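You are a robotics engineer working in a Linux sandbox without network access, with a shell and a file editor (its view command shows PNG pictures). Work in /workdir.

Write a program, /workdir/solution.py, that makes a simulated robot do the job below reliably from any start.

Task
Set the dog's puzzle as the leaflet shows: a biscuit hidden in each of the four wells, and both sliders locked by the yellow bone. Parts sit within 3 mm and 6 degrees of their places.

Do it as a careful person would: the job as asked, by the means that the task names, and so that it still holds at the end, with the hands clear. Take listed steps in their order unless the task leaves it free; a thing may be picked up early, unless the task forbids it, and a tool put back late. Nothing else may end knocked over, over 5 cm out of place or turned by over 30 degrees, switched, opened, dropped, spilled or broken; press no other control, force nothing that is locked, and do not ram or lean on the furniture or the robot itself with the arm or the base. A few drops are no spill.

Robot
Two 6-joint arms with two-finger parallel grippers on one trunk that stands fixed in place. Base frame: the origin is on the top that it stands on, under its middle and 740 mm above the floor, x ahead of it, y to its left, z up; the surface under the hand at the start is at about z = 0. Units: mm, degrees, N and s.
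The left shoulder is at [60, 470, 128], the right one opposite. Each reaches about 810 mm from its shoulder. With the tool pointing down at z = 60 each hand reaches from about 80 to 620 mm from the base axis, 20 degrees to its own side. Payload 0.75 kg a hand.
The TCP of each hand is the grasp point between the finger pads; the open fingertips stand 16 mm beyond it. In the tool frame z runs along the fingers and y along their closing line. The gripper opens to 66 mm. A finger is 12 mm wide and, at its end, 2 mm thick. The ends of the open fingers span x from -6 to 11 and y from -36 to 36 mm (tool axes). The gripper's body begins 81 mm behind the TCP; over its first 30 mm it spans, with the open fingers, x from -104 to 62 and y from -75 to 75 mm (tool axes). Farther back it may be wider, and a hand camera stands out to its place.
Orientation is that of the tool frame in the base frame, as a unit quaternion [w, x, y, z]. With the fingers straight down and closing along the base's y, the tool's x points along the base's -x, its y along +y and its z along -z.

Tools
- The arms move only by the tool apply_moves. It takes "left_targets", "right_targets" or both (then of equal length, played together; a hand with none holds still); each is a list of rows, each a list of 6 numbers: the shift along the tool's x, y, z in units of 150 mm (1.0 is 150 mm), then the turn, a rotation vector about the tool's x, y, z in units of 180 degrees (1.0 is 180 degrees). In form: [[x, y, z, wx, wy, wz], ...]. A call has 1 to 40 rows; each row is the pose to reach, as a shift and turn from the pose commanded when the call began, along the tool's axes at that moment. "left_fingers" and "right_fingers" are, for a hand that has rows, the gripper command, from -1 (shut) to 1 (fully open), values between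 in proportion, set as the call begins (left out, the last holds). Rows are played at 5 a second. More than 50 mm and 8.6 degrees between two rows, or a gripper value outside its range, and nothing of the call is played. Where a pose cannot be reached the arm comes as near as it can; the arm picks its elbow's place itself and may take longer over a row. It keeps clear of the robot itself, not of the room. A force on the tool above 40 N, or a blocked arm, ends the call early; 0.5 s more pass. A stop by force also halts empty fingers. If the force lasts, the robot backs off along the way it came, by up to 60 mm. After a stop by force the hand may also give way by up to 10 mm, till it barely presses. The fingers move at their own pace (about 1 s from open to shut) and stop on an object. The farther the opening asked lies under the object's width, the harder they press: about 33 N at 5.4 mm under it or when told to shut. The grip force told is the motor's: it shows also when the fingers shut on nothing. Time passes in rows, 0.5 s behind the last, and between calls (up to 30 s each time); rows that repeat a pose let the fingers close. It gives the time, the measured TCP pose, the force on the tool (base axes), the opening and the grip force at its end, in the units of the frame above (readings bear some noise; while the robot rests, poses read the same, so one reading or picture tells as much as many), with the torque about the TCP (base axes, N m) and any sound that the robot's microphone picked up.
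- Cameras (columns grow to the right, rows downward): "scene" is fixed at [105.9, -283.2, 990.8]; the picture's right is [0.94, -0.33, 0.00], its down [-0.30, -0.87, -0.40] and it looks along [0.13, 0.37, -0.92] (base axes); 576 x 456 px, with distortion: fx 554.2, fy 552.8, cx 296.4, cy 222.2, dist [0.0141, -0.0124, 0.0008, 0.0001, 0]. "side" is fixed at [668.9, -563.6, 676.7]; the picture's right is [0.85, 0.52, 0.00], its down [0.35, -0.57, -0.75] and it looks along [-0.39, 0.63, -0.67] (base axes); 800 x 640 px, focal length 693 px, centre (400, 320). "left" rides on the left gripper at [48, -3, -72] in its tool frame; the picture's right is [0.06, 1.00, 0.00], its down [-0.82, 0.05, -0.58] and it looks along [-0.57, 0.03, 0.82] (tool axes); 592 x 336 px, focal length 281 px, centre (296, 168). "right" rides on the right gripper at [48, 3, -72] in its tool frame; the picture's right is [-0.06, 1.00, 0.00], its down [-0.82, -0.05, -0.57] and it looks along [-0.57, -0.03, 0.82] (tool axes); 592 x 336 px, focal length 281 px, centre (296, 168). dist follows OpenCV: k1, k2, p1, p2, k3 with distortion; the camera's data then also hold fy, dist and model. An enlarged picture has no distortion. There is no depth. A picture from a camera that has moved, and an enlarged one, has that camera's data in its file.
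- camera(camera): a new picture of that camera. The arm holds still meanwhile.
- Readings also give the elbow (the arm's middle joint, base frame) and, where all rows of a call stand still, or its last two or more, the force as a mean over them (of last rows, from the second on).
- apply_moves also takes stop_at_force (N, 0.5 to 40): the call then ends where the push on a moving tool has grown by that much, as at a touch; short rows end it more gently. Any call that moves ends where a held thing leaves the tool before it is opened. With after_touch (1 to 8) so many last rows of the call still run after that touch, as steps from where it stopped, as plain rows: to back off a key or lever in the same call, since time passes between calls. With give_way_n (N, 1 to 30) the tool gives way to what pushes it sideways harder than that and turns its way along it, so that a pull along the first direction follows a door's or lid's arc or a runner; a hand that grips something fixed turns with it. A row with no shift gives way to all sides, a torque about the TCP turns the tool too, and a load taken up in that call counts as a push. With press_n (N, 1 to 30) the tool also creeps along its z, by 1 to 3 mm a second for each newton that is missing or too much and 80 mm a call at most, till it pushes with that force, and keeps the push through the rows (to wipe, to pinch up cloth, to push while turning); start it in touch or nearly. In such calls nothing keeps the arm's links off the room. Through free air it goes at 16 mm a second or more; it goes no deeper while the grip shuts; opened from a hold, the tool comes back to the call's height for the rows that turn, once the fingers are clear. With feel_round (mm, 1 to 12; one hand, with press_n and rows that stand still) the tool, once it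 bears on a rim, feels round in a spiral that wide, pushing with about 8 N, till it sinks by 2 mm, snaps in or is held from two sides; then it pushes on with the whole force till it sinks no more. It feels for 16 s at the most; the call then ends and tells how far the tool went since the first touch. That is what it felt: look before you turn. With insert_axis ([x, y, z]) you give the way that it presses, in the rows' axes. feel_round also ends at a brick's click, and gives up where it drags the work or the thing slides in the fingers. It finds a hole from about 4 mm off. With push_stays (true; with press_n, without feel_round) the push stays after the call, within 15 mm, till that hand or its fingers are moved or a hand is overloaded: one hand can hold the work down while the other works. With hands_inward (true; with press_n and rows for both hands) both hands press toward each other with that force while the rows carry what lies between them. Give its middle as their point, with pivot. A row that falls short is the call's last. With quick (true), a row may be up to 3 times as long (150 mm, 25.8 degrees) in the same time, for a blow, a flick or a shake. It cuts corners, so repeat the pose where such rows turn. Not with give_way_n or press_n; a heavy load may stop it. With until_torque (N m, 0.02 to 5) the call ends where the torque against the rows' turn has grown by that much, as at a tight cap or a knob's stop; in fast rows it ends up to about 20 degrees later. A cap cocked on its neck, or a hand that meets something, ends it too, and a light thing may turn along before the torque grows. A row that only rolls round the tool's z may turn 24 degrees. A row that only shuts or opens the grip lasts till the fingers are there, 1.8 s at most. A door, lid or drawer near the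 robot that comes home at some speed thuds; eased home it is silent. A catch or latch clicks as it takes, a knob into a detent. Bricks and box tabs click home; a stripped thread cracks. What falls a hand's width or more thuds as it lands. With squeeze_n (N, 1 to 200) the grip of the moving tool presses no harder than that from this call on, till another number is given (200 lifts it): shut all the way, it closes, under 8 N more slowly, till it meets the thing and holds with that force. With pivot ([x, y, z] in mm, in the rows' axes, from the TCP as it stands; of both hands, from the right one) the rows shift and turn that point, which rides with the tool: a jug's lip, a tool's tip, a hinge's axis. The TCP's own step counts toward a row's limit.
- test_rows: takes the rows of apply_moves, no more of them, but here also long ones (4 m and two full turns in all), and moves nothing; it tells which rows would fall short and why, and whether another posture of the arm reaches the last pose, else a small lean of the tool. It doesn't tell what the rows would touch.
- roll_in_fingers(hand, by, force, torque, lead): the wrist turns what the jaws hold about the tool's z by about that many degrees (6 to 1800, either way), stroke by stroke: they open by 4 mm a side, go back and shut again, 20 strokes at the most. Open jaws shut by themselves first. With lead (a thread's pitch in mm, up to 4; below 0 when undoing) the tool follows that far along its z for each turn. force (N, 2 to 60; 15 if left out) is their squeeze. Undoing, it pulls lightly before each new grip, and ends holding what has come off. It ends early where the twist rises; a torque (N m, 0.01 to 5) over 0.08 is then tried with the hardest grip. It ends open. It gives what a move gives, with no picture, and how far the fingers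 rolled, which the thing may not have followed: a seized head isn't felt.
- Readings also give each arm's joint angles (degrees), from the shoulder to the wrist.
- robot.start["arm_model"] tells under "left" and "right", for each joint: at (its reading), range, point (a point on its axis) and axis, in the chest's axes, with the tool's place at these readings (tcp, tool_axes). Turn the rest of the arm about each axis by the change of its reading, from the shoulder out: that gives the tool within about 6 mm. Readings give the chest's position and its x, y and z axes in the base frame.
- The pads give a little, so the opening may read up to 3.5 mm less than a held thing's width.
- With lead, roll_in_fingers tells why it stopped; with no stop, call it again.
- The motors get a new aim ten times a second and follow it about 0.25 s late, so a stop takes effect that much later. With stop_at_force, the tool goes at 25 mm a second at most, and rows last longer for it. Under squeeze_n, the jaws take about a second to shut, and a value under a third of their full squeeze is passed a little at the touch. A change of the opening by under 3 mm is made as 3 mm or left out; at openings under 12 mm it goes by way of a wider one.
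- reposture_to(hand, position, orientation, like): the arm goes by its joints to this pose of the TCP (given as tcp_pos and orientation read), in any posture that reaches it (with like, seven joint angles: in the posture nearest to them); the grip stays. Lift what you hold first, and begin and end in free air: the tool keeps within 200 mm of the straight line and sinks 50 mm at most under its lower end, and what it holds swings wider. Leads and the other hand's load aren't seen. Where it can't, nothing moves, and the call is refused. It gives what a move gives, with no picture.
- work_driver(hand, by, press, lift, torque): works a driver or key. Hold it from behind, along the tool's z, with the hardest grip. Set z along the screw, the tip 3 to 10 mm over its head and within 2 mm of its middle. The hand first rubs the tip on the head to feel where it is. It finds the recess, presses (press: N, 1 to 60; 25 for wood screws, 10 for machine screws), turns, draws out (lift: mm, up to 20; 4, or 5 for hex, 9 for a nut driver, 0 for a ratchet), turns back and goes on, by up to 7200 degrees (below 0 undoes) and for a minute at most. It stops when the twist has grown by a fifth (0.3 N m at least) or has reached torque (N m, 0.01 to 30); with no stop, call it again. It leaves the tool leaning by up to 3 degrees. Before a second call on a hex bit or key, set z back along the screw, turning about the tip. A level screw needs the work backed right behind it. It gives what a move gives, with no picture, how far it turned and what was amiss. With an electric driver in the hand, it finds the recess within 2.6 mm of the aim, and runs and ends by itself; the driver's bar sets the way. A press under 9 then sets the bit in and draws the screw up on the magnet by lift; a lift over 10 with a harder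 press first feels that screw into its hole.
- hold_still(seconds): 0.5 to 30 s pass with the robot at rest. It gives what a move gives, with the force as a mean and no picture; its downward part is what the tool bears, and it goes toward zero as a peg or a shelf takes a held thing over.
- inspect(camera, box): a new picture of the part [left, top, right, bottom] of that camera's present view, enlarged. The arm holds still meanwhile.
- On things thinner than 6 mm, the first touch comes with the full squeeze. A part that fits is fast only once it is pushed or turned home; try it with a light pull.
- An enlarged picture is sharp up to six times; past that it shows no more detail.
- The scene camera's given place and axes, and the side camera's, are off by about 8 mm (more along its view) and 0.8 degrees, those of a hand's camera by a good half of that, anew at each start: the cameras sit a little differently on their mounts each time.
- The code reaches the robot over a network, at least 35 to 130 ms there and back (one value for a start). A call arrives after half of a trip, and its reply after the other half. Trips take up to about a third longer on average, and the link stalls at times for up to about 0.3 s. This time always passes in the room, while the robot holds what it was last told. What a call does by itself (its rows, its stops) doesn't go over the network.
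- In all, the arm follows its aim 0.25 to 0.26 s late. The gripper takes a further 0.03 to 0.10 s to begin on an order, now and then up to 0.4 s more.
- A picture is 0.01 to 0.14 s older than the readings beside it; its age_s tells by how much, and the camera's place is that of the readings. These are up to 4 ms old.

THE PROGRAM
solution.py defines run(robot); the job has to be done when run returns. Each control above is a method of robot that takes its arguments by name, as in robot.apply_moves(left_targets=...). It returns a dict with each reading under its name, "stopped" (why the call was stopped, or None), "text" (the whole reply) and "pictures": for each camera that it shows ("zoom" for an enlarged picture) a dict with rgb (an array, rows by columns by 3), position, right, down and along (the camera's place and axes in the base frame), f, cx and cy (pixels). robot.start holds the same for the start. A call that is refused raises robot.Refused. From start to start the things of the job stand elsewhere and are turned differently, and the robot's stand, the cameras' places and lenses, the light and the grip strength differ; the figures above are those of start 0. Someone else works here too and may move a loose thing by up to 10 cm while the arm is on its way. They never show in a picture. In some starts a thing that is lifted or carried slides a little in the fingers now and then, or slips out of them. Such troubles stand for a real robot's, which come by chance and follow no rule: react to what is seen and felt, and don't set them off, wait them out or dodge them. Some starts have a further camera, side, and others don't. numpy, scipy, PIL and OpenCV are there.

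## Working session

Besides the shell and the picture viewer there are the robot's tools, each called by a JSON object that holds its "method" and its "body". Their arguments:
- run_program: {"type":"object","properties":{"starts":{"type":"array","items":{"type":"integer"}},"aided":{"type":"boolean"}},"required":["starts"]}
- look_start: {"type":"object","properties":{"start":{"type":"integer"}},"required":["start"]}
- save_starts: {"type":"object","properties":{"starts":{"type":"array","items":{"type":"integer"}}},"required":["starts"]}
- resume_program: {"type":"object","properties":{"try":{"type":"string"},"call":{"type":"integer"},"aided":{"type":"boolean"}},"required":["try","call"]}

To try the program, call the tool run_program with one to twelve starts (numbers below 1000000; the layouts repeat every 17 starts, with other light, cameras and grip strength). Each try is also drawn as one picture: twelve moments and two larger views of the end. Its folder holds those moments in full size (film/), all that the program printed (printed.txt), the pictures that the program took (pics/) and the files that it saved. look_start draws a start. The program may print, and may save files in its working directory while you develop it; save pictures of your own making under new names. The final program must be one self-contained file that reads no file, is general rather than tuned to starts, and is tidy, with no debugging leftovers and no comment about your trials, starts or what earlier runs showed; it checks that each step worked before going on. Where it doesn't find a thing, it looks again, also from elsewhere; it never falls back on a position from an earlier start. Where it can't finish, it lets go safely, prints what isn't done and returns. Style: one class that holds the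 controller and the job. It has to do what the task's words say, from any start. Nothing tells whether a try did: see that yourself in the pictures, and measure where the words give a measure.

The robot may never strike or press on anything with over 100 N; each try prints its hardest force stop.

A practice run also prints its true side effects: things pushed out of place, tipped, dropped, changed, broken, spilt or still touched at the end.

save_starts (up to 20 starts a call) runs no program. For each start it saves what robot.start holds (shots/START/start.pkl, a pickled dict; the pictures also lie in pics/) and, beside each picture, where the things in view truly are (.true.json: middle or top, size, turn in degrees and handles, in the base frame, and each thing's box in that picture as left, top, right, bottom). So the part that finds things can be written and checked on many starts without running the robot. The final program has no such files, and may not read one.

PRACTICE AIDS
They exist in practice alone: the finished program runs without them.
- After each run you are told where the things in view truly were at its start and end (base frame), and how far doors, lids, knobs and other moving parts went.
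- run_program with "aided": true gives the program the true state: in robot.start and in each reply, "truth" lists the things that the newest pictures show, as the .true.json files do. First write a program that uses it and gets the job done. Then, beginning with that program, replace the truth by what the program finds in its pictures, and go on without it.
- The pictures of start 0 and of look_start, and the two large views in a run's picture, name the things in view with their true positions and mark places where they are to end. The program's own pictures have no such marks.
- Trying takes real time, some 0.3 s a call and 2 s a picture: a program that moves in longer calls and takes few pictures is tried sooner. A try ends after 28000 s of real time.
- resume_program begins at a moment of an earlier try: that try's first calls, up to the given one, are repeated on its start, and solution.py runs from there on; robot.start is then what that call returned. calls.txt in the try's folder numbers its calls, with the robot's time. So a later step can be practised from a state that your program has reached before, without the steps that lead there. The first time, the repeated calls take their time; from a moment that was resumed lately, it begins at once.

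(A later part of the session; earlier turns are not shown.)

```bash
cd /workdir && cat src/d_arm.py src/e_control.py
```

```text
# ---------------------------------------------------------------- the arms

JOINTS = [0, 1, 3, 4, 5, 6]
AXES = np.array([-Z, Y, Y, -X, Y, -X])
FLANGE = pose(turn=Y * np.pi / 2)
FULL_OPENING = 66.0
STIFFNESS = np.array([43, 265, 227, 10.4, 37, 10.4]) * 1000
# How far a joint's aim leads the joint while it turns backward and forward, and the least turn worth asking for.
USUAL_LEAD = np.array([[-0.12, -2.1, -0.45, -0.15, -1.15, -0.2], [0.12, 0.4, 0.9, 0.15, -0.55, 0.2]]) * DEG
LEAST_TURN = np.array([0.05, 0.25, 0.12, 0.15, 0.12, 0.3]) * DEG
# Spread of the errors in an arm's readings: one offset for each joint, then a shift and a turn of the tool.
ERROR_SPREAD = np.r_[np.array([1.5, 0.35, 0.4, 3, 1.5, 2.5]) * DEG, 1.2, 0.3, 0.5, np.full(3, 0.25 * DEG)]


def arm_of(start, side):
    model = start['arm_model'][side]
    points = np.array(model['point'])[JOINTS] + start['chest position']
    at, shoulder = np.array(model['at'])[JOINTS] * DEG, points[1]
    upper, fore, outward = points[2] - shoulder, points[4] - points[2], np.cross(model['axis'][1], Z)
    rise, slope = np.arctan2(upper[2], upper @ outward), np.arctan2(fore[2], fore @ outward)
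    return Record(side=side, shoulder=shoulder, upper=np.linalg.norm(upper), fore=np.linalg.norm(fore),
                  hand=np.linalg.norm(np.array(model['tcp']) + start['chest position'] - points[4]),
                  zero=np.array([0, -rise - at[1], rise - slope - at[2], 0, 0, 0]),
                  limits=np.array([model['range'][i] for i in JOINTS]).T * DEG, errors=np.zeros(12),
                  lead=USUAL_LEAD.copy(), held=None, parked=False)


def links(arm, joints):
    frames = [pose(arm.shoulder)]
    for length, axis, angle in zip((0, 0, arm.upper, arm.fore, 0, 0), AXES, joints + arm.zero):
        frames.append(frames[-1] @ pose(X * length, axis * angle))
    return frames[1:] + [frames[-1] @ pose(X * arm.hand) @ FLANGE]


def tool_of(arm, joints):
    return links(arm, joints)[-1]


def stretch(arm, tool):
    return np.linalg.norm(tool[:3, 3] - arm.hand * tool[:3, 2] - arm.shoulder) / (arm.upper + arm.fore)


def joints_of(arm, tool):
    """Joint angles for a tool pose, elbow up; the arm comes out straight where the pose is too far."""
    x, y, z = tool[:3, 3] - arm.hand * tool[:3, 2] - arm.shoulder
    span, bearing, pitch = np.sqrt(x * x + y * y + z * z), np.arctan2(y, x), np.arctan2(z, np.hypot(x, y))
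    rise, slope = (pitch + s * np.arccos(np.clip((a * a + span * span - b * b) / (2 * a * span), -1, 1))
                   for s, a, b in ((1, arm.upper, arm.fore), (-1, arm.fore, arm.upper)))
    wrist = rotation(Y * slope) @ rotation(-Z * bearing) @ tool[:3, :3] @ FLANGE[:3, :3].T
    return np.array([-bearing, -rise, rise - slope, -np.arctan2(wrist[1, 0], -wrist[2, 0]),
                     np.arccos(np.clip(wrist[0, 0], -1, 1)), -np.arctan2(wrist[0, 1], wrist[0, 2])]) - arm.zero


def true_tool(arm, read_joints, errors):
    return tool_of(arm, read_joints + errors[:6]) @ pose(errors[6:9], errors[9:])


def joints_for(arm, tool):
    """What the joints must read for the tool truly to be there."""
    return joints_of(arm, tool @ inverse(pose(arm.errors[6:9], arm.errors[9:]))) - arm.errors[:6]


def jacobian_of(arm, joints, point):
    frames = np.array(links(arm, joints + arm.errors[:6])[:6])
    axes = np.einsum('nij,nj->ni', frames[:, :3, :3], AXES)
    return np.vstack([np.cross(axes, point - frames[:, :3, 3]).T, axes.T])


def within_reach(arm, tool, joints):
    room = np.minimum(joints - arm.limits[0], arm.limits[1] - joints).min()
    return stretch(arm, tool) < 0.975 and room > 7 * DEG and joints[4] > 15 * DEG


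def drawn_in(arm, tool):
    """The pose itself, or the nearest one toward the shoulder that the arm reaches."""
    while stretch(arm, tool) > 0.975:
        tool = pose(3 * unit(arm.shoulder + arm.hand * tool[:3, 2] - tool[:3, 3])) @ tool
    return tool


def pointing_down(point, yaw, lean=0.0):
    """A tool pose whose fingers lean toward yaw, with the camera on the other side."""
    return pose(point, Z * yaw) @ pose(turn=Y * (np.pi - lean))


def course(arm, start, end, pace):
    """Joint angles along a straight line of the tool, pace mm a row at most, easing in and out."""
    first, last = tool_of(arm, start)[:3, 3], tool_of(arm, end)[:3, 3]
    length = max(np.linalg.norm(last - first), 260 * abs(end - start).max())
    count = max(2, int(np.ceil(1.3 * length / pace)))
    path = []
    for share in np.arange(1, count) / count:
        share -= 0.3 * np.sin(2 * np.pi * share) / (2 * np.pi)
        joints = start + (end - start) * share
        tool, point = tool_of(arm, joints), first + (last - first) * share
        swing = wrapped(np.angle(complex(*(point - arm.shoulder)[:2]) / complex(*(tool[:3, 3] - arm.shoulder)[:2])))
        tool = pose(turn=Z * swing) @ tool
        tool[:3, 3] = point
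        path.append(joints + wrapped(joints_of(arm, tool) - joints))
    return path + [end]


def calibrated(arms, sightings, board):
    """Both arms' reading errors and the board's pose that best explain the sightings (arm, joints, fit in the tool)."""
    def solve(moved_at):
        spread = np.r_[ERROR_SPREAD, ERROR_SPREAD, 40, 40, 5 * DEG, 60, 60, 20 * DEG]

        def board_of(values, index):
            x, y, yaw = values[24:27] + values[27:] * (index >= moved_at)
            return board @ pose((x, y, 0), Z * yaw)

        def misses(values):
            rows = [values / spread]
            for index, (arm, joints, fit) in enumerate(sightings):
                errors = values[:12] if arm is arms[0] else values[12:24]
                miss = difference(true_tool(arm, joints, errors) @ fit.pose, board_of(values, index))
                noise = 2 * fit.doubt + np.diag(np.square(spread_of(0.4, 0.4, 0.1, 0.12)))
                rows.append(np.linalg.solve(np.linalg.cholesky(noise), miss))
            return np.concatenate(rows)

        values = np.zeros(len(spread))
        for _ in range(4):
            now = misses(values)
            slopes = np.array([(misses(values + step) - now) * 1000 for step in np.diag(spread) / 1000]).T
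            values -= spread * np.linalg.lstsq(slopes, now, rcond=None)[0]
        return np.square(misses(values)).sum(), values, board_of(values, len(sightings) - 1)

    best = solve(len(sightings))
    if best[0] > 15 * len(sightings):
        best = min([best] + [solve(index) for index in range(1, len(sightings))], key=lambda result: result[0])
    return best[1][:24].reshape(2, 12), best[2]


# ---------------------------------------------------------------- room to move

NEARBY = np.vstack([0 * Z, turned(((1.5, 0), (3, 0), (4.5, 0)), count=8)])


def hand_points(opening):
    """Points on the gripper in the tool frame, each with the room that it needs."""
    fingers = [(x, s * (opening / 2 + y), FINGERTIP - h, 2 + 0.08 * h) for s in (1, -1) for h in (0, 6, 12, 25, 45, 66)
               for x in (7.7 + 0.192 * h, -2.3 - 0.36 * h) for y in (0.1 * h, 1.6 + 0.463 * h)]
    body = np.vstack([grid((-35, 15, 62), (-75, -38, 0, 38, 75), (-81, -140), (10,)),
                      grid((-112, -72), (-24, 0, 24), (-84, -135), (10,)), [(0, 0, -200, 55)]])
    return np.vstack([fingers, body])


def post_distance(points, posts):
    """Distance of each point from the nearest of some upright cylinders (x, y, radius, height)."""
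    beside = np.linalg.norm(points[:, None, :2] - posts[:, :2], axis=2) - posts[:, 2]
    return np.maximum(beside, points[:, None, 2] - posts[:, 3]).min(1)


def board_distance(points, board):
    x, y, z = transform(inverse(board), points).T
    distance = np.maximum(np.maximum(abs(x) - 105, abs(y) - 92), z - RAIL_TOP)
    near = distance < 6
    if near.any():
        dx, dy, _ = NEARBY.T
        over = z[near, None] - board_height(x[near, None] + dx, y[near, None] + dy)
        distance[near] = np.minimum(np.maximum(np.hypot(dx, dy), over).min(1), 6)
    return distance


def leaflet_distance(points, leaflet):
    x, y, z = transform(inverse(leaflet), points).T
    before_face = (z * LEAFLET_TOP[1] - y * LEAFLET_TOP[2]) / np.linalg.norm(LEAFLET_TOP)
    return np.max([abs(x) - LEAFLET_HALF, before_face, y - LEAFLET_DEPTH, z - LEAFLET_TOP[2]], axis=0) - 8


# ---------------------------------------------------------------- the controller and the job

YAWS = np.arange(24) * 15 * DEG
LEANS = np.array([0, 10, -10, 20, -20, 30]) * DEG
SLANT, ASIDE = 7 * DEG, 3.5
CRUISE, CLEARANCE = 72.0, 20.0


class PuzzleSetter:
    """A step that meets with a setback raises RuntimeError; the hand then lets go and the step begins anew."""

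    def __init__(self, robot):
        self.robot = robot
        self.arms = [arm_of(robot.start, side) for side in ('left', 'right')]
        self.cameras = {name: Record(table=table_colour(picture), frame=camera_pose(picture))
                        for name, picture in robot.start['pictures'].items() if name in ('scene', 'side')}
        self.board = self.leaflet = None
        self.loose, self.placed = [], []
        for arm in self.arms:
            arm.table = table_colour(robot.start['pictures'][arm.side])
            self.take_readings(arm, robot.start)
            arm.aim = arm.joints + USUAL_LEAD.mean(0)

    # ------------------------------------------------------------ moving

    def take_readings(self, arm, reply):
        arm.opening = reply[arm.side + '_width']
        self.locate(arm, pose_of_quaternion(reply[arm.side + '_tcp_pos'], reply[arm.side + '_orientation']))

    def locate(self, arm, read):
        arm.joints = joints_of(arm, read)
        arm.tool = true_tool(arm, arm.joints, arm.errors)

    def send(self, arm, aims, **options):
        """Plays joint aims as rows."""
        steps, before = [], arm.aim
        for aim in aims:
            gap = difference(tool_of(arm, before), tool_of(arm, aim))
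            count = 1 + int(max(np.linalg.norm(gap[:3]) / 46, np.linalg.norm(gap[3:]) / (8 * DEG)))
            steps += [before + (aim - before) * (i + 1) / count for i in range(count)]
            before = aim
        for first in range(0, len(steps), 40):
            batch, start = steps[first:first + 40], tool_of(arm, arm.aim)
            rows = [(difference(start, tool_of(arm, aim)) / np.repeat((150, np.pi), 3)).tolist() for aim in batch]
            try:
                reply = self.robot.apply_moves(**{arm.side + '_targets': rows}, **options)
            except self.robot.Refused as refusal:
                raise RuntimeError(f'a move was refused: {refusal}') from refusal
            self.take_readings(arm, reply)
            arm.aim, arm.parked = batch[-1], False
            if reply['stopped']:
                arm.aim = arm.joints.copy()
                raise RuntimeError(f'the {arm.side} hand was stopped: {reply["stopped"]}')

    def set_fingers(self, arm, opening, squeeze=200):
        command = float(np.clip(2 * opening / FULL_OPENING - 1, -1, 1))
        self.send(arm, [arm.aim], squeeze_n=squeeze, **{arm.side + '_fingers': command})
        for _ in range(4):
            before = arm.opening
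            if abs(before - opening) < 1.5:
                break
            self.send(arm, [arm.aim])
            if abs(arm.opening - before) < 0.3:
                break

    def follow(self, arm, path, force=None):
        """Takes the joints along a path, aiming ahead of each by what its friction needs; force is for work in touch."""
        path, joints = np.array(path), np.arange(6)
        moving = abs(path - arm.joints).max(0) > LEAST_TURN
        forward, before, aims, push = path[-1] > arm.joints, arm.joints, [], 0
        if force is not None:
            push = force @ jacobian_of(arm, path[-1], tool_of(arm, path[-1])[:3, 3])[:3] / STIFFNESS
            moving |= abs(push) > LEAST_TURN
        for point in path:
            forward = np.where(abs(point - before) > 0.1 * LEAST_TURN, point > before, forward)
            aims.append(np.where(moving, point + arm.lead[forward.astype(int), joints] + push, arm.aim))
            before = point
        self.send(arm, aims + aims[-1:])
        if force is None:
            change = np.clip(arm.aim - arm.joints - arm.lead[forward.astype(int), joints], -DEG, DEG) * moving
            arm.lead += change * np.where(np.array([~forward, forward]), 0.8, 0.3)
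            arm.lead[1] = np.maximum(arm.lead[1], arm.lead[0] + 0.5 * (USUAL_LEAD[1] - USUAL_LEAD[0]))

    def glide(self, arm, tool, pace=25.0, force=None):
        goal = joints_for(arm, tool)
        if stretch(arm, tool) > 0.992 or abs(goal[5] - arm.joints[5]) > np.pi or (abs(goal) > 174 * DEG).any():
            raise RuntimeError(f'the {arm.side} hand cannot reach that far')
        self.follow(arm, course(arm, arm.joints, goal, pace), force)

    def settle(self, arm, tool, flat, height, point=FINGERTIP * Z):
        """Brings a point of the tool to within flat and height of its place, sparing the sticky shoulder if it can."""
        goal = transform(tool, point)
        for _ in range(8):
            here = transform(arm.tool, point)
            miss = np.r_[goal - here, rotation_vector(tool[:3, :3] @ arm.tool[:3, :3].T)]
            if np.hypot(miss[0], miss[1]) < flat and abs(miss[2]) < height and np.linalg.norm(miss[3:]) < 1.5 * DEG:
                return True
            if np.linalg.norm(miss[:3]) > 7 or np.linalg.norm(miss[3:]) > 2.5 * DEG:
                self.glide(arm, tool, 10)
                continue
            weights = np.array([1, 1, 0.6, 40, 40, 60])
            slopes = np.vstack([jacobian_of(arm, arm.joints, here) * weights[:, None], np.diag([3, 120, 15, 8, 5, 3])])
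            turn = np.linalg.lstsq(slopes, np.r_[miss * weights, np.zeros(6)], rcond=None)[0]
            self.follow(arm, [arm.joints + turn / 2, arm.joints + turn])
        return False

    def room(self, tool, opening, ignore=None, load=None):
        """By how much a gripper and its load clear everything but the ignored part, beyond what they need."""
        local = hand_points(opening)
        if load:
            rim = transform(load.grip, turned(((load.kind.radius, 0),), count=8))
            local = np.vstack([local, np.c_[rim, np.full(len(rim), 2)]])
        points = transform(tool, local[:, :3])
        posts = [(0, 0, 50, 60), (0, 0, 36, 400)]
        posts += [(*arm.shoulder[:2], *size) for arm in self.arms for size in ((105, 25), (78, 190))]
        things = [(part.kind, part.pose) for part in self.loose if part is not ignore]
        things += [(part.kind, self.board @ part.pose) for part in self.placed if part is not ignore]
        posts += [(*at[:2, 3], radius, at[2, 3] + height) for kind, at in things for radius, height in kind.posts]
        distance = np.minimum(post_distance(points, np.array(posts)), points[:, 2] + 12 * (local[:, 3] < 4))
        if self.board is not None:
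            distance = np.minimum(distance, board_distance(points, self.board))
        if self.leaflet:
            distance = np.minimum(distance, leaflet_distance(points, self.leaflet.pose))
        return (distance - local[:, 3]).min()

    def lowest(self, arm, tool):
        """The height of the fingertips, or of the foot of their load."""
        points = transform(arm.held.grip, np.vstack(arm.held.kind.solids)) if arm.held else FINGERTIP * Z[None]
        return transform(tool, points)[:, 2].min()

    def rise(self, arm, height):
        """Goes straight up till nothing of the hand or its load is lower than height."""
        lift = height - self.lowest(arm, arm.tool)
        if lift > 8:
            self.glide(arm, drawn_in(arm, raised(arm.tool, lift)), 18)

    def travel(self, arm, tool, pace=36.0):
        """Goes over everything to a pose in free air, by way of the middle of the arm's range if need be."""
        for other in self.arms:
            if other is not arm and not other.parked and arm.parked is not None:
                self.park(other)
        self.rise(arm, CRUISE)
        start, end = arm.joints, joints_for(arm, tool)
        routes = [[]]
        for lift in (25, 50, 80):
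            over = [joints_for(arm, drawn_in(arm, raised(frame, lift))) for frame in (arm.tool, tool)]
            routes += [over[1:], over[:1], over]
        for radius, height, share in grid((400, 300), (150, 210), (0.5, 0.2, 0.8)):
            bearing = -(start[0] + share * (end[0] - start[0]))
            point = np.r_[arm.shoulder[:2] + radius * np.array([np.cos(bearing), np.sin(bearing)]), height]
            middle = joints_for(arm, pointing_down(point, bearing))
            routes.append([np.r_[middle[:5], joints[5]] for joints in (start, end)])
        ends = np.array([arm.tool[:3, 3], tool[:3, 3]])
        at_ends = np.array([self.room(frame, arm.opening, load=arm.held) for frame in (arm.tool, tool)])
        best = None
        for route in routes:
            stops = [start] + route + [end]
            path = [joints for a, b in zip(stops, stops[1:]) for joints in course(arm, a, b, pace)]
            frames = [true_tool(arm, joints, arm.errors) for joints in path]
            rooms = np.array([self.room(frame, arm.opening, load=arm.held) for frame in frames])
            needs = [min(CLEARANCE, *(at_ends + 0.3 * np.linalg.norm(ends - frame[:3, 3], axis=1))) for frame in frames]
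            margin = (rooms - needs).min() + 3
            if best is None or margin > best[0] + 2 or margin > 0:
                best = (margin, rooms.min(), path)
            if margin > 0:
                break
        if best[1] < min(0, *at_ends) - 4:
            raise RuntimeError(f'the {arm.side} hand finds no free way')
        self.follow(arm, best[2])

    def park(self, arm, bearing=8 * DEG):
        bearing *= np.sign(arm.shoulder[1])
        point = arm.shoulder + (200 * np.cos(bearing), 200 * np.sin(bearing), 135)
        arm.parked = None
        self.travel(arm, pointing_down(point, bearing))
        arm.parked = True

    # ------------------------------------------------------------ looking

    def look(self, arm):
        picture = self.robot.camera(camera=arm.side)['pictures'][arm.side]
        self.locate(arm, camera_pose(picture) @ inverse(arm.given_mount))
        view = view_of(picture, arm.table, arm.tool @ arm.mount)
        view.hidden = silhouette(view, arm.tool, [finger_solid(arm.opening, side) for side in (1, -1)])
        return view

    def without(self, view, things):
        """The view with some things, each a pose and its solids, counted as hidden."""
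        hidden = view.hidden.copy()
        for frame, solids in things:
            if min(transform(inverse(view.frame) @ frame, solid)[:, 2].max() for solid in solids) > 0:
                hidden |= grown(silhouette(view, frame, solids), 1)
        return Record(**{**vars(view), 'hidden': hidden})

    def on_board(self, but=None):
        return [(self.board @ part.pose, part.kind.solids) for part in self.placed
                if part is not but and part.kind is not BISCUIT]

    def measure_mount(self, arm):
        self.set_fingers(arm, FULL_OPENING)
        self.send(arm, [arm.aim] * 3)
        picture = self.robot.camera(camera=arm.side)['pictures'][arm.side]
        arm.given_mount = inverse(tool_of(arm, arm.joints)) @ camera_pose(picture)
        fit = fit_mount(view_of(picture, arm.table, arm.given_mount), arm.opening)
        arm.mount = inverse(fit.pose) @ arm.given_mount
        return fit.share > 0.9

    def track_board(self, arm, view, search=True):
        """Updates the board's pose from a hand's view; tells whether the view shows it well enough."""
        load = [(arm.tool @ arm.held.grip, arm.held.kind.solids)] if arm.held else []
        for spread, reaches in ((spread_of(2, 0.7, 0.25, 1), (6, 4, 3, 2, 2)),
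                                (spread_of(8, 1, 0.3, 4), (20, 14, 9, 6, 4, 2, 2))):
            fit = fit_board(self.without(view, load + self.on_board()), levelled(self.board), spread, reaches)
            if fit.share > 0.8 and fit.count > 50:
                break
        else:
            fit = search and find_board(self.without(view, load), self.board[:3, 3], 120, spread_of(30, 1, 0.3, 8))
            if not fit or fit.share < 0.75 or fit.count < 120:
                return False
        self.board = fit.pose
        return True

    def notice(self, view, sureness):
        """Updates the list of loose parts from a view; gives those that it shows."""
        fixed = [(self.board, [BOARD_SOLID])] + self.on_board()
        view = self.without(view, fixed + ([(self.leaflet.pose, [LEAFLET_SOLID])] if self.leaflet else []))
        bare = ((view.saturation < 0.2) & (robot_pixels(view) == 0)).astype(np.uint8)
        shown = []
        for kind in KINDS:
            known = [part for part in self.loose if part.kind is kind]
            for fit in find_parts(view, kind, 0, sureness):
                place = fit.pose[:3, 3]
                if -150 < place[0] < 800 and abs(place[1]) < 650 and \
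                        np.linalg.norm(place - view.frame[:3, 3]) < 0.22 * view.f * kind.radius:
                    part = next((part for part in known if np.linalg.norm(part.pose[:2, 3] - place[:2]) < 22), None)
                    if part is None:
                        part = Part(kind, fit.pose)
                        self.loose.append(part)
                    part.pose = fit.pose
                    shown.append(part)
            for part in known:
                if part not in shown and sample(bare, project(view, part.pose, turned(((7, 8),), count=6))).all():
                    self.forget(part)
            mine = [part for part in self.loose if part.kind is kind]
            used = [part for part in self.placed + [arm.held for arm in self.arms] if part and part.kind is kind]
            for part in sorted(mine, key=shown.__contains__)[:max(0, len(mine) + len(used) - kind.count)]:
                self.forget(part)
        return shown

    def forget(self, part):
        self.loose = [other for other in self.loose if other is not part]

    def fixed_view(self, name):
        camera = self.cameras[name]
        return view_of(self.robot.camera(camera=name)['pictures'][name], camera.table, camera.frame)

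    def survey(self, register=False):
        """Looks over the table with the arms parked; register sets the fixed cameras by the board as the hands saw it."""
        for arm in self.arms:
            if not arm.parked:
                self.park(arm)
        for name in sorted(self.cameras, reverse=True):
            camera, view = self.cameras[name], self.fixed_view(name)
            fit = find_board(view, np.array([280.0, 0.0]), 400, spread_of(30, 15, 1, 5))
            if fit and fit.count > 250:
                gap = difference(fit.pose, self.board) if register else np.full(6, np.inf)
                if np.hypot(gap[0], gap[1]) > 50 or abs(gap[5]) > 4 * DEG:
                    self.board = levelled(fit.pose)
                view.frame = camera.frame = levelled(self.board) @ inverse(fit.pose) @ view.frame
            leaflet = find_leaflet(view)
            if leaflet.score > (0.9 * self.leaflet.score if self.leaflet else 0.65):
                self.leaflet = leaflet
            if self.board is not None:
                self.notice(view, 4)

    def viewpoint(self, arm, point, roll, distance, lean):
        """A free tool pose that brings a point into the clear part of the hand camera's view, or as near as may be."""
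        bearing = np.arctan2(*(point - arm.shoulder)[1::-1])
        tool = pointing_down(point, bearing + roll, lean)
        tool = tool @ pose(-np.array([15, 0, distance]))
        for _ in range(40):
            if within_reach(arm, tool, joints_for(arm, tool)) and stretch(arm, tool) < 0.93 and \
                    self.room(tool, FULL_OPENING) > 25:
                return tool
            tool[:3, 3] += 10 * unit(arm.shoulder + (250, 0, 80) - tool[:3, 3])
        return None

    def calibrate(self):
        """Finds the errors in both arms' readings by looking at the board from several sides."""
        sightings, start = [], self.board
        for arm in self.arms:
            for roll, distance, lean in ((-70, 125, 5), (0, 170, 18), (70, 125, 5), (0, 110, -5), (-30, 150, 25)):
                if sum(other is arm for other, _, _ in sightings) >= 3:
                    break
                tool = self.viewpoint(arm, transform(self.board, BOARD_TOP * Z), roll * DEG, distance, lean * DEG)
                if tool is None:
                    continue
                self.travel(arm, tool)
                fit = find_board(self.look(arm), self.board[:3, 3], 130, spread_of(30, 15, 4, 8))
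                if fit and fit.share > 0.8 and fit.count > 150:
                    fit.pose = inverse(arm.tool) @ fit.pose
                    sightings.append((arm, arm.joints, fit))
                    errors, self.board = calibrated(self.arms, sightings, start)
                    for each, own in zip(self.arms, errors):
                        each.errors = own
                        self.locate(each, tool_of(each, each.joints))

    def prepare(self):
        for arm in self.arms:
            self.park(arm)
            self.measure_mount(arm)
        self.survey()
        self.calibrate()
        self.survey(register=True)
```

```bash
cd /workdir && cat src/f_job.py; cat dev/debug.py
```

```text
    # ------------------------------------------------------------ planning

    def strain(self, arm, tool, opening, ignore=None):
        """How awkward a pose is to work in and to come down to; infinite where it can't be done."""
        above, joints = raised(tool, 40), joints_for(arm, tool)
        if not (within_reach(arm, tool, joints) and within_reach(arm, above, joints_for(arm, above))):
            return np.inf
        room = self.room(tool, opening, ignore)
        if room < 0:
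            return np.inf
        return ((max(0, stretch(arm, tool) - 0.8) / 0.06) ** 2 + (max(0, abs(joints[5]) - 120 * DEG) / (20 * DEG)) ** 2
                + (joints[3] / (40 * DEG)) ** 2 + (max(0, 8 - room) / 4) ** 2)

    def strains(self, arm, kind, frames, gap, ignore=None):
        """The strain of handling a part at all of these poses, for each yaw and lean of the grip."""
        table = np.full((len(YAWS), len(LEANS)), np.inf)
        for i, j in np.ndindex(table.shape):
            if thickness(kind, YAWS[i]):
                opening, grip = np.clip(thickness(kind, YAWS[i]) + gap, 0, FULL_OPENING), grip_pose(kind, YAWS[i], LEANS[j])
                table[i, j] = max(self.strain(arm, frame @ grip, opening, ignore) for frame in frames)
        return table + (LEANS / (22 * DEG)) ** 2

    def plan(self, kind, places):
        """The easiest way to get a loose part to one of the places: straight, or first to a spot between the arms."""
        parts = [part for part in self.loose if part.kind is kind]
        picks = [(arm, part, self.strains(arm, kind, [part.pose], 22, part)) for arm in self.arms for part in parts]
        puts = [(arm, place, self.strains(arm, kind, [self.board @ place.entry], 8)) for arm in self.arms for place in places]
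        options = [paired(arm, part, pick, place, put) for arm, part, pick in picks
                   for other, place, put in puts if other is arm]
        best = min(options, key=lambda option: option.cost)
        if best.cost > 13:
            arm, part, pick = min(picks, key=lambda entry: entry[2].min())
            other, _, put = min(puts, key=lambda entry: entry[2].min())
            for spot in self.spots([arm, other], kind, part):
                relay = paired(arm, part, pick, None, self.strains(arm, kind, [spot], 16, part))
                relay.spot = spot
                relay.cost += put.min() + self.strains(other, kind, [spot], 22, part).min() + 8
                best = min(best, relay, key=lambda option: option.cost)
        if best.cost == np.inf:
            raise RuntimeError(f'neither hand can bring a {kind.name} to its place')
        return best

    def spots(self, arms, kind, ignore=None):
        """Free spots on the table that these arms reach with most ease."""
        points = grid(np.arange(130, 480, 20), np.arange(-300, 301, 20), (0,))
        posts = [(0, 0, 90, 100)] + [(*part.pose[:2, 3], part.kind.radius, 100) for part in self.loose if part is not ignore]
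        room = np.minimum(post_distance(points, np.array(posts)), board_distance(points, self.board))
        if self.leaflet:
            room = np.minimum(room, leaflet_distance(points, self.leaflet.pose) - 40)
        room -= kind.radius
        far = np.max([np.linalg.norm(points[:, :2] - arm.shoulder[:2], axis=1) for arm in arms], axis=0)
        cost = np.where(room > 12, abs(far - 380) - 1.5 * np.minimum(room, 35), np.inf)
        return [pose(points[i]) for i in np.argsort(cost)[:9:3] if cost[i] < np.inf]

    def best_turn(self, arm, frame, period):
        """Of the turns about z by whole periods, the one at which the load is easiest to hold at frame."""
        turns = [pose(turn=Z * yaw) for yaw in np.arange(0, 359 * DEG, period or YAWS[1])]
        costs = [self.strain(arm, frame @ turn @ inverse(arm.held.grip), arm.held.span + 8) for turn in turns]
        if min(costs) == np.inf:
            raise RuntimeError(f'the {arm.side} hand cannot put the {arm.held.kind.name} there as it holds it')
        return turns[np.argmin(costs)]

    def lookout(self, arm, tool, point, ahead=18.0):
        """The tool, turned the same, drawn back till a point stands in the clear middle of its camera's view."""
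        for depth in range(90, 200, 10):
            frame = drawn_in(arm, pose(point - transform(tool, (-ahead, 0, depth))) @ tool)
            if self.lowest(arm, frame) > CRUISE and self.room(frame, FULL_OPENING, load=arm.held) > CLEARANCE:
                break
        return frame

    def lookout_past_load(self, arm, goal):
        """A lookout near the goal from which the load leaves enough of the board in sight."""
        def edges_in_sight(tool):
            view = Record(**{**vars(arm.held.view), 'frame': tool @ arm.mount})
            return min((sample(view.hidden, project(view, self.board, BOARD_EDGES[:, :3]), 1) == 0).sum(), 260)

        tool, point = self.holding(arm, goal), transform(self.board, goal[:3, 3])
        tools = [self.lookout(arm, tool, point, ahead) for ahead in (10, 35, 60, 85)]
        return max(tools, key=lambda tool: edges_in_sight(tool) * within_reach(arm, tool, joints_for(arm, tool)))

    # ------------------------------------------------------------ taking hold

    def refit(self, view, part, reach):
        """Fits a part that stands on the table once more, from close by."""
        fit = fit_part(view, part.kind, levelled(part.pose), spread_of(10, 0.8, 0.3, 10 if part.kind.period else 0.1), reach)
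        if fit.share < 0.6 or fit.match < 0.7:
            self.forget(part)
            raise RuntimeError(f'the {part.kind.name} is no longer where it was')
        part.pose = fit.pose

    def pick(self, plan):
        arm, part, kind = plan.arm, plan.part, plan.part.kind
        grip, planned, span = grip_pose(kind, plan.yaw, plan.lean), part.pose, thickness(kind, plan.yaw)
        self.set_fingers(arm, FULL_OPENING)
        self.travel(arm, self.lookout(arm, planned @ grip, transform(planned, Z * kind.height / 2)))
        if part not in self.notice(self.look(arm), 1.0):
            self.forget(part)
            raise RuntimeError(f'the {kind.name} is not where it was')
        turn = heading(part.pose) - heading(planned)
        part.pose = part.pose @ pose(turn=-Z * (kind.period * round(turn / kind.period) if kind.period else turn))
        if abs(wrapped(heading(part.pose) - heading(planned))) > 15 * DEG or \
                self.strain(arm, part.pose @ grip, min(span + 16, FULL_OPENING), part) == np.inf:
            raise RuntimeError(f'the {kind.name} needs another grip')
        self.travel(arm, raised(part.pose @ grip, kind.height + 12 - kind.tips), 16)
        self.refit(self.look(arm), part, 5)
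        self.set_fingers(arm, min(span + 22, FULL_OPENING))
        self.settle(arm, raised(part.pose @ grip, kind.height + 12 - kind.tips), 3, 6)
        self.glide(arm, part.pose @ grip, 7)
        self.refit(self.look(arm), part, 3)
        self.settle(arm, part.pose @ grip, 1.2, 1.3)
        self.set_fingers(arm, 0, kind.squeeze)
        if not span - 6 < arm.opening < span + 3:
            raise RuntimeError(f'the fingers missed the {kind.name}')
        view = self.look(arm)
        self.refit(view, part, 3)
        self.forget(part)
        view.hidden = grown(robot_pixels(self.without(view, [(part.pose, kind.solids)])), 3)
        arm.held = Record(kind=kind, grip=inverse(arm.tool) @ part.pose, span=arm.opening, view=view)

    def check_grip(self, arm, view):
        """Sees how the part now sits in the fingers."""
        held = arm.held
        if arm.opening < held.span - 6:
            raise RuntimeError(f'the {held.kind.name} has slipped out')
        alike = [(self.board @ part.pose, part.kind.solids) for part in self.placed if part.kind is held.kind]
        view = self.without(view, alike + [(part.pose, part.kind.solids) for part in self.loose if part.kind is held.kind])
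        turn = 1 if held.kind.period else 0.01
        for spread, reach in ((spread_of(0.5, 0.5, 0.7, 0.7 * turn), 1), (spread_of(4, 4, 8, 8 * turn), 7)):
            fit = fit_part(view, held.kind, arm.tool @ held.grip, spread, reach, self.board)
            if fit.share > 0.7:
                held.grip = inverse(arm.tool) @ fit.pose
                return
        if held.kind is not BISCUIT:
            raise RuntimeError(f'the {held.kind.name} has shifted in the fingers')

    # ------------------------------------------------------------ putting down

    def holding(self, arm, frame):
        """The tool's pose that has its load at a pose in the board's frame."""
        return self.board @ frame @ inverse(arm.held.grip)

    def load_on_board(self, arm):
        return inverse(self.board) @ arm.tool @ arm.held.grip

    def let_go(self, arm, gap):
        span, arm.held = arm.held.span, None
        self.set_fingers(arm, min(span + gap, FULL_OPENING))

    def set_down(self, arm, spot):
        """Stands the load on the table."""
        spot = spot @ self.best_turn(arm, spot, 0)
        self.travel(arm, raised(spot, CRUISE) @ inverse(arm.held.grip), 28)
        self.check_grip(arm, self.look(arm))
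        self.glide(arm, raised(spot, 12) @ inverse(arm.held.grip), 12)
        self.glide(arm, spot @ inverse(arm.held.grip), 4, -2 * Z)
        self.loose.append(Part(arm.held.kind, levelled(arm.tool @ arm.held.grip)))
        self.let_go(arm, 16)

    def carry(self, arm, entry):
        """Brings the load to where the hand sees the board past it; gives the load's goal in the board's frame."""
        for _ in range(3):
            goal = entry @ self.best_turn(arm, self.board @ entry, arm.held.kind.period)
            planned = self.holding(arm, goal)
            self.travel(arm, self.lookout_past_load(arm, goal), 28)
            view = self.look(arm)
            self.check_grip(arm, view)
            if not self.track_board(arm, view):
                raise RuntimeError('the board is out of sight')
            change = difference(planned, self.holding(arm, goal))
            if np.linalg.norm(change[:3]) < 12 and np.linalg.norm(change[3:]) < 6 * DEG:
                return goal
        raise RuntimeError('the board or the load keeps shifting')

    def align(self, arm, frame, flat, height):
        """Brings the load to a pose in the air over the board, by sight."""
        self.travel(arm, self.holding(arm, raised(frame, 8)), 14)
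        for attempt in range(4):
            self.settle(arm, self.holding(arm, frame), flat if attempt else 3, height, arm.held.grip[:3, 3])
            view = self.look(arm)
            self.check_grip(arm, view)
            self.track_board(arm, view, search=False)
            miss = difference(self.load_on_board(arm), frame)
            if np.hypot(miss[0], miss[1]) < 1.3 * flat and abs(miss[2]) < 1.3 * height and np.linalg.norm(miss[3:]) < 2 * DEG:
                return

    def lower_biscuit(self, arm, goal):
        """Lets a biscuit as far into its well as the fingers can follow."""
        self.align(arm, raised(goal, 4), 1.0, 3)
        while self.room(self.holding(arm, raised(goal, -1)), arm.held.span + 7) > -0.7 and goal[2, 3] > WELL_FLOOR + 2:
            goal = raised(goal, -1)
        self.glide(arm, self.holding(arm, goal), 4)
        self.settle(arm, self.holding(arm, goal), 1.8, 1.5, arm.held.grip[:3, 3])

    def insert(self, arm, goal):
        """Sets the load into its recess: lower edge first, slid against the wall, then laid flat."""
        kind = arm.held.kind
        ways = {SLIDER.name: [Y, -Y], ROUND_COVER.name: [rotation(Z * yaw) @ X for yaw in YAWS[::3]]}.get(
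            kind.name, list(grid((1, -1), (1, -1), (0,))))
        rim = (RAIL_TOP if kind is SLIDER or kind is BONE else BOARD_TOP) - FLOOR

        def slanted(way, shift, height, share=1.0):
            frame = pose(turn=np.cross(Z, unit(way)) * SLANT * share) @ goal
            frame[:3, 3] = goal[:3, 3] + way * shift + Z * height
            return frame

        def ease(way):
            tool = self.holding(arm, slanted(way, -ASIDE, rim + 8))
            joints = joints_for(arm, tool)
            return (not within_reach(arm, tool, joints)) + stretch(arm, tool) + 0.05 * tilt(tool @ pose(turn=X * np.pi))

        way = min(ways, key=ease)
        self.align(arm, slanted(way, -ASIDE, rim + 8), 1.0, 3)
        stages = [(-ASIDE, 6.5, 1), (2.5, 5.5, 1), (2.0, 3, 1), (1.0, 0, 0)]
        if kind is BONE:
            stages = [(-ASIDE, 11.5, 1), (np.array([2.5, -ASIDE, 0]), 10.5, 1), (np.array([1.5, -ASIDE, 0]), 6.5, 1)] + stages[1:]
        for shift, height, share in stages:
            self.glide(arm, self.holding(arm, slanted(way, shift, height, share)), 4, -3 * Z)
            self.trace(arm, goal, 'stage', way)
        at = self.load_on_board(arm)
        return abs(at[2, 3] - FLOOR) < 3.5 and tilt(at) < 4 * DEG

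    def trace(self, arm, goal, tag, way):
        pass

    def inspect(self, arm, kind, frame):
        """Looks at the board where a part should lie; gives its pose in the board's frame if it lies flat there."""
        self.rise(arm, CRUISE)
        self.set_fingers(arm, FULL_OPENING)
        self.travel(arm, self.lookout(arm, arm.tool, transform(self.board, frame[:3, 3] + Z * kind.height / 2)), 20)
        view = self.look(arm)
        self.track_board(arm, view)
        spread = spread_of(5, 3, 4, 4 if kind.period else 0.1)
        fit = fit_part(view, kind, self.board @ frame, spread, 4, self.board)
        at = inverse(self.board) @ fit.pose
        self.trace2(kind, frame, fit, at)
        if kind is BISCUIT:
            return frame
        if fit.share > 0.6 and abs(at[2, 3] - frame[2, 3]) < 2.5 and tilt(at) < 4 * DEG:
            return at
        raise RuntimeError(f'the {kind.name} does not lie in its place')

    def trace2(self, kind, frame, fit, at):
        pass

    def push(self, arm, slider, rest):
        """Pushes a slider along the channel to its end, by its knob, with shut fingers."""
        way = np.sign(rest[0, 3])
        for _ in range(3):
            start, end = (pose((x, CHANNEL_Y, FLOOR)) for x in (slider.pose[0, 3] - 27 * way, rest[0, 3] - 17 * way))
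            tables = [self.strains(each, SLIDER, [self.board @ start, self.board @ end], -21, slider) + 3 * (each is not arm)
                      + 2 * np.sin(2 * YAWS[:, None]) ** 2 for each in self.arms]
            k, i, j = np.unravel_index(np.argmin(tables), np.shape(tables))
            if tables[k][i, j] == np.inf:
                break
            arm, grip = self.arms[k], grip_pose(SLIDER, YAWS[i], LEANS[j])
            self.travel(arm, self.lookout(arm, self.board @ start @ grip, transform(self.board, start[:3, 3])))
            self.track_board(arm, self.look(arm))
            self.set_fingers(arm, 0)
            self.travel(arm, self.board @ raised(start, 26) @ grip, 14)
            self.settle(arm, self.board @ raised(start, 24) @ grip, 2, 4)
            self.glide(arm, self.board @ start @ grip, 7)
            self.settle(arm, self.board @ start @ grip, 2.5, 2.5)
            self.glide(arm, self.board @ end @ grip, 6)
            self.settle(arm, self.board @ end @ grip, 2.5, 4)
            self.glide(arm, self.board @ pose(-5 * way * X) @ raised(end, 12) @ grip, 7)
            slider.pose = rest
            slider.pose = self.inspect(arm, SLIDER, rest)
            if slider.pose[0, 3] * way > SLIDER_X - 0.7:
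                return
        raise RuntimeError('the slider does not go to the end')

    def bring(self, kind, places):
        plan = self.plan(kind, places)
        arm, place = plan.arm, plan.place
        self.pick(plan)
        if place is None:
            self.set_down(arm, plan.spot)
            return None
        goal = self.carry(arm, place.entry)
        if kind is BISCUIT:
            self.lower_biscuit(arm, goal)
        else:
            for _ in range(3):
                if self.insert(arm, goal):
                    break
                self.rise(arm, RAIL_TOP + 15)
            else:
                raise RuntimeError(f'the {kind.name} does not go in')
        self.let_go(arm, 7 if kind is BISCUIT else 12)
        part = Part(kind, place.rest if kind is BISCUIT else place.entry)
        self.placed.append(part)
        part.pose = self.inspect(arm, kind, part.pose)
        if kind is SLIDER:
            self.push(arm, part, place.rest)
        return place

    def run(self):
        self.prepare()
        wells = [Record(rest=pose((*at, WELL_FLOOR)), entry=pose((*at, FLOOR + 2))) for at in WELLS]
        gap = pose((0, CHANNEL_Y, FLOOR))
        steps = [(BISCUIT, wells)] * 4
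        steps += [(SLIDER, [Record(rest=pose((way * SLIDER_X, CHANNEL_Y, FLOOR)), entry=gap)]) for way in (-1, 1)]
        steps += [(kind, [Record(rest=at, entry=at)]) for kind, at in
                  ((BONE, gap), (ROUND_COVER, pose((*ROUND_AT, FLOOR))), (SQUARE_COVER, pose((*SQUARE_AT, FLOOR))))]
        for kind, places in steps:
            for attempt in range(6):
                count = len(self.placed)
                try:
                    if len(self.loose) + len(self.placed) < 9:
                        self.survey()
                    if not any(part.kind is kind for part in self.loose):
                        print('lost', kind.name)
                        return
                    place = self.bring(kind, places)
                except RuntimeError as setback:
                    print(setback)
                    if any(arm.held for arm in self.arms) or len(self.placed) > count:
                        return
                    continue
                if place:
                    places[:] = [other for other in places if other is not place]
                    break
            else:
                return
        for arm in self.arms:
            self.park(arm)


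def grip_pose(kind, yaw, lean):
    """The tool's pose in the frame of a part that it takes."""
    return pointing_down(Z * kind.hold, yaw, lean) @ pose((-1.7, 0, kind.hold - kind.tips - FINGERTIP))


def paired(arm, part, pick, place, put):
    """The best grip for taking a part and putting it down, turned in any way that suits the place."""
    shifts = range(0, len(YAWS), round(part.kind.period / YAWS[1]) if place and part.kind.period else 1)
    costs = np.array([pick + np.roll(put, -shift, axis=0) for shift in shifts])
    _, i, j = np.unravel_index(costs.argmin(), costs.shape)
    return Record(arm=arm, part=part, place=place, yaw=YAWS[i], lean=LEANS[j], cost=costs.min())


def run(robot):
    PuzzleSetter(robot).run()
import pickle, traceback, time, functools
_LOG=[]; _CALLS=[0]; _T=[0]; _TRUTH=[None]
def _f(v,n=1): return '['+' '.join(f'{x:.{n}f}' for x in np.ravel(v))+']'
def _show(d): return _f(np.r_[d[:3],d[3:]/DEG])
def _say(*a):
    _TXT.append(f'{_CALLS[0]:4d} {_T[0]:6.1f} '+' '.join(str(x) for x in a))
_TXT=[]
class _Proxy:
    def __init__(s,r): s._r=r; s.start=r.start; s.Refused=r.Refused; _TRUTH[0]=r.start.get('truth')
    def __getattr__(s,n):
        def call(**k):
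            _CALLS[0]+=1; r=getattr(s._r,n)(**k); _T[0]=r.get('t',_T[0])
            if r.get('pictures') and r.get('truth'): _TRUTH[0]=r['truth']
            if r.get('stopped'): _say('STOPPED',r['stopped'],'|',r['text'][:600].replace('\n',' / '))
            return r
        return call
def _wrap(name,after=None,before=None):
    old=getattr(PuzzleSetter,name)
    def new(s,*a,**k):
        if before: before(s,*a,**k)
        try: r=old(s,*a,**k)
        except RuntimeError as e:
            if not hasattr(e,'said'): e.said=1; _say('SETBACK in',name,':',e)
            raise
        if after: after(s,r,*a,**k)
        return r
    setattr(PuzzleSetter,name,new)
def _trace(s,arm,goal,tag,way=None):
    at=s.load_on_board(arm); _say('   ',tag,'at',_f(at[:3,3]-goal[:3,3]),'rot',_f(rotation_vector(at[:3,:3]@goal[:3,:3].T)/DEG),'way',None if way is None else _f(way),'lead',_f((arm.aim-arm.joints)/DEG))
PuzzleSetter.trace=_trace
def _keep(s,view,arm):
    _LOG.append(dict(call=_CALLS[0],side=arm.side,frame=view.frame,tool=arm.tool,opening=arm.opening,table=arm.table,board=s.board,held=arm.held and (arm.held.kind.name,arm.held.grip),placed=[(p.kind.name,p.pose) for p in s.placed],loose=[(p.kind.name,p.pose) for p in s.loose]))
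_wrap('look',_keep)
_wrap('plan',lambda s,p,*a:_say('PLAN',p.part.kind.name,p.arm.side,_f(p.part.pose[:2,3],0),'->',_f((p.place.rest if p.place else p.spot)[:2,3],0),'RELAY'*(p.place is None),'yaw %.0f lean %.0f cost %.1f'%(p.yaw/DEG,p.lean/DEG,p.cost)))
_wrap('pick',lambda s,r,p:_say('  picked span',p.arm.opening,'grip err',_show(difference(inverse(grip_pose(p.part.kind,p.yaw,p.lean)),p.arm.held.grip))))
_S=[0]
_wrap('settle',lambda s,r,arm,tool,flat,h,point=FINGERTIP*Z:_say('    settle',r,_CALLS[0]-_S[0],'calls miss',_f(transform(arm.tool,point)-transform(tool,point)),_f(rotation_vector(arm.tool[:3,:3]@tool[:3,:3].T)/DEG)),lambda *a,**k:_S.__setitem__(0,_CALLS[0]))
_wrap('glide',lambda s,r,arm,tool,pace=25,force=None:force is None and _say('      glide',pace,'miss',_f(transform(arm.tool,FINGERTIP*Z)-transform(tool,FINGERTIP*Z)),'stretch %.2f'%stretch(arm,tool)))
_G=[0]
_wrap('check_grip',lambda s,r,arm,view:arm.held and _say('    grip change',_show(difference(_G[0],arm.held.grip)),arm.opening),lambda s,arm,view:_G.__setitem__(0,arm.held.grip))
_B=[0]
_wrap('track_board',lambda s,r,*a,**k:_say('    board',r,_show(difference(_B[0],s.board))),lambda s,*a,**k:_B.__setitem__(0,levelled(s.board)))
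_wrap('calibrate',lambda s,r:[_say('CAL',a.side,_f(a.errors[:6]/DEG),_show(a.errors[6:])) for a in s.arms])
_wrap('survey',lambda s,r,**k:_say('SURVEY board',s.board is not None and _f([*s.board[:2,3],heading(s.board)/DEG]),'leaflet',s.leaflet and _f([*s.leaflet.pose[:2,3],heading(s.leaflet.pose)/DEG,s.leaflet.score]),[p.kind.name[:2]+_f(p.pose[:2,3],0) for p in s.loose]))
_wrap('travel',lambda s,r,arm,tool,pace=36:_say('      travel',pace,'miss',_f(transform(arm.tool,FINGERTIP*Z)-transform(tool,FINGERTIP*Z)),'low %.0f stretch %.2f'%(s.lowest(arm,arm.tool),stretch(arm,tool))))
def _true_on_board(kind,frame):
    T=_TRUTH[0] or []
    T=T['things'] if isinstance(T,dict) else T
    b=[t for t in T if 'board' in t['name']]
    if not b: return None
    B=pose((*b[0]['centre'][:2],0),Z*b[0]['yaw']*DEG)
    c=[(transform(inverse(B),t['centre'])-frame[:3,3]-Z*t['size'][2]/2,t) for t in T if kind.name.split()[0] in t['name']]
    if not c: return None
    d,t=min(c,key=lambda e:np.linalg.norm(e[0])); return _f(d)+' tilt %s yaw %.0f'%(t['tilt'],wrapped((t['yaw']-b[0]['yaw'])*DEG,kind.period or 0.01)/DEG)
PuzzleSetter.trace2=lambda s,kind,frame,fit,at:_say('  INSPECT',kind.name,'share %.2f n %d'%(fit.share,fit.count),_show(difference(frame,at)),'true',_true_on_board(kind,frame))
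for _n in ('align','insert','bring','carry','push','inspect','set_down','lower_biscuit'):
    if hasattr(PuzzleSetter,_n): _wrap(_n)
_fp=fit_part
def fit_part(view,kind,start,spread,reach,board=None):
    f=_fp(view,kind,start,spread,reach,board)
    if spread[0]<30: _say('      fit',kind.name,'share %.2f n %d match %.2f seen %.2f'%(f.share,f.count,f.match,f.seen),_show(difference(start,f.pose)))
    return f
_fb=fit_board
def fit_board(view,start,spread,reaches):
    f=_fb(view,start,spread,reaches)
    if spread[0]<30: _say('      boardfit share %.2f n %d'%(f.share,f.count),_show(np.sqrt(np.diag(f.doubt))))
    return f
_run=run
def run(robot):
    t=time.process_time()
    proxy=_Proxy(robot)
    try: _run(proxy)
    except Exception: print(traceback.format_exc()[-1500:])
    if _TRUTH[0]:
        proxy.camera(camera='scene')
        want=[(SLIDER,(-SLIDER_X,CHANNEL_Y)),(SLIDER,(SLIDER_X,CHANNEL_Y)),(BONE,(0,CHANNEL_Y)),(ROUND_COVER,ROUND_AT),(SQUARE_COVER,SQUARE_AT)]
        _say('FINAL',' | '.join(k.name[:2]+str(_true_on_board(k,pose((*a,FLOOR)))) for k,a in want))
    _say('END cpu %.0f'%(time.process_time()-t)); print(_TXT[-1])
    open('trace.txt','w').write('\n'.join(_TXT)+'\n'); pickle.dump(_LOG,open('looks.pkl','wb'))
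```

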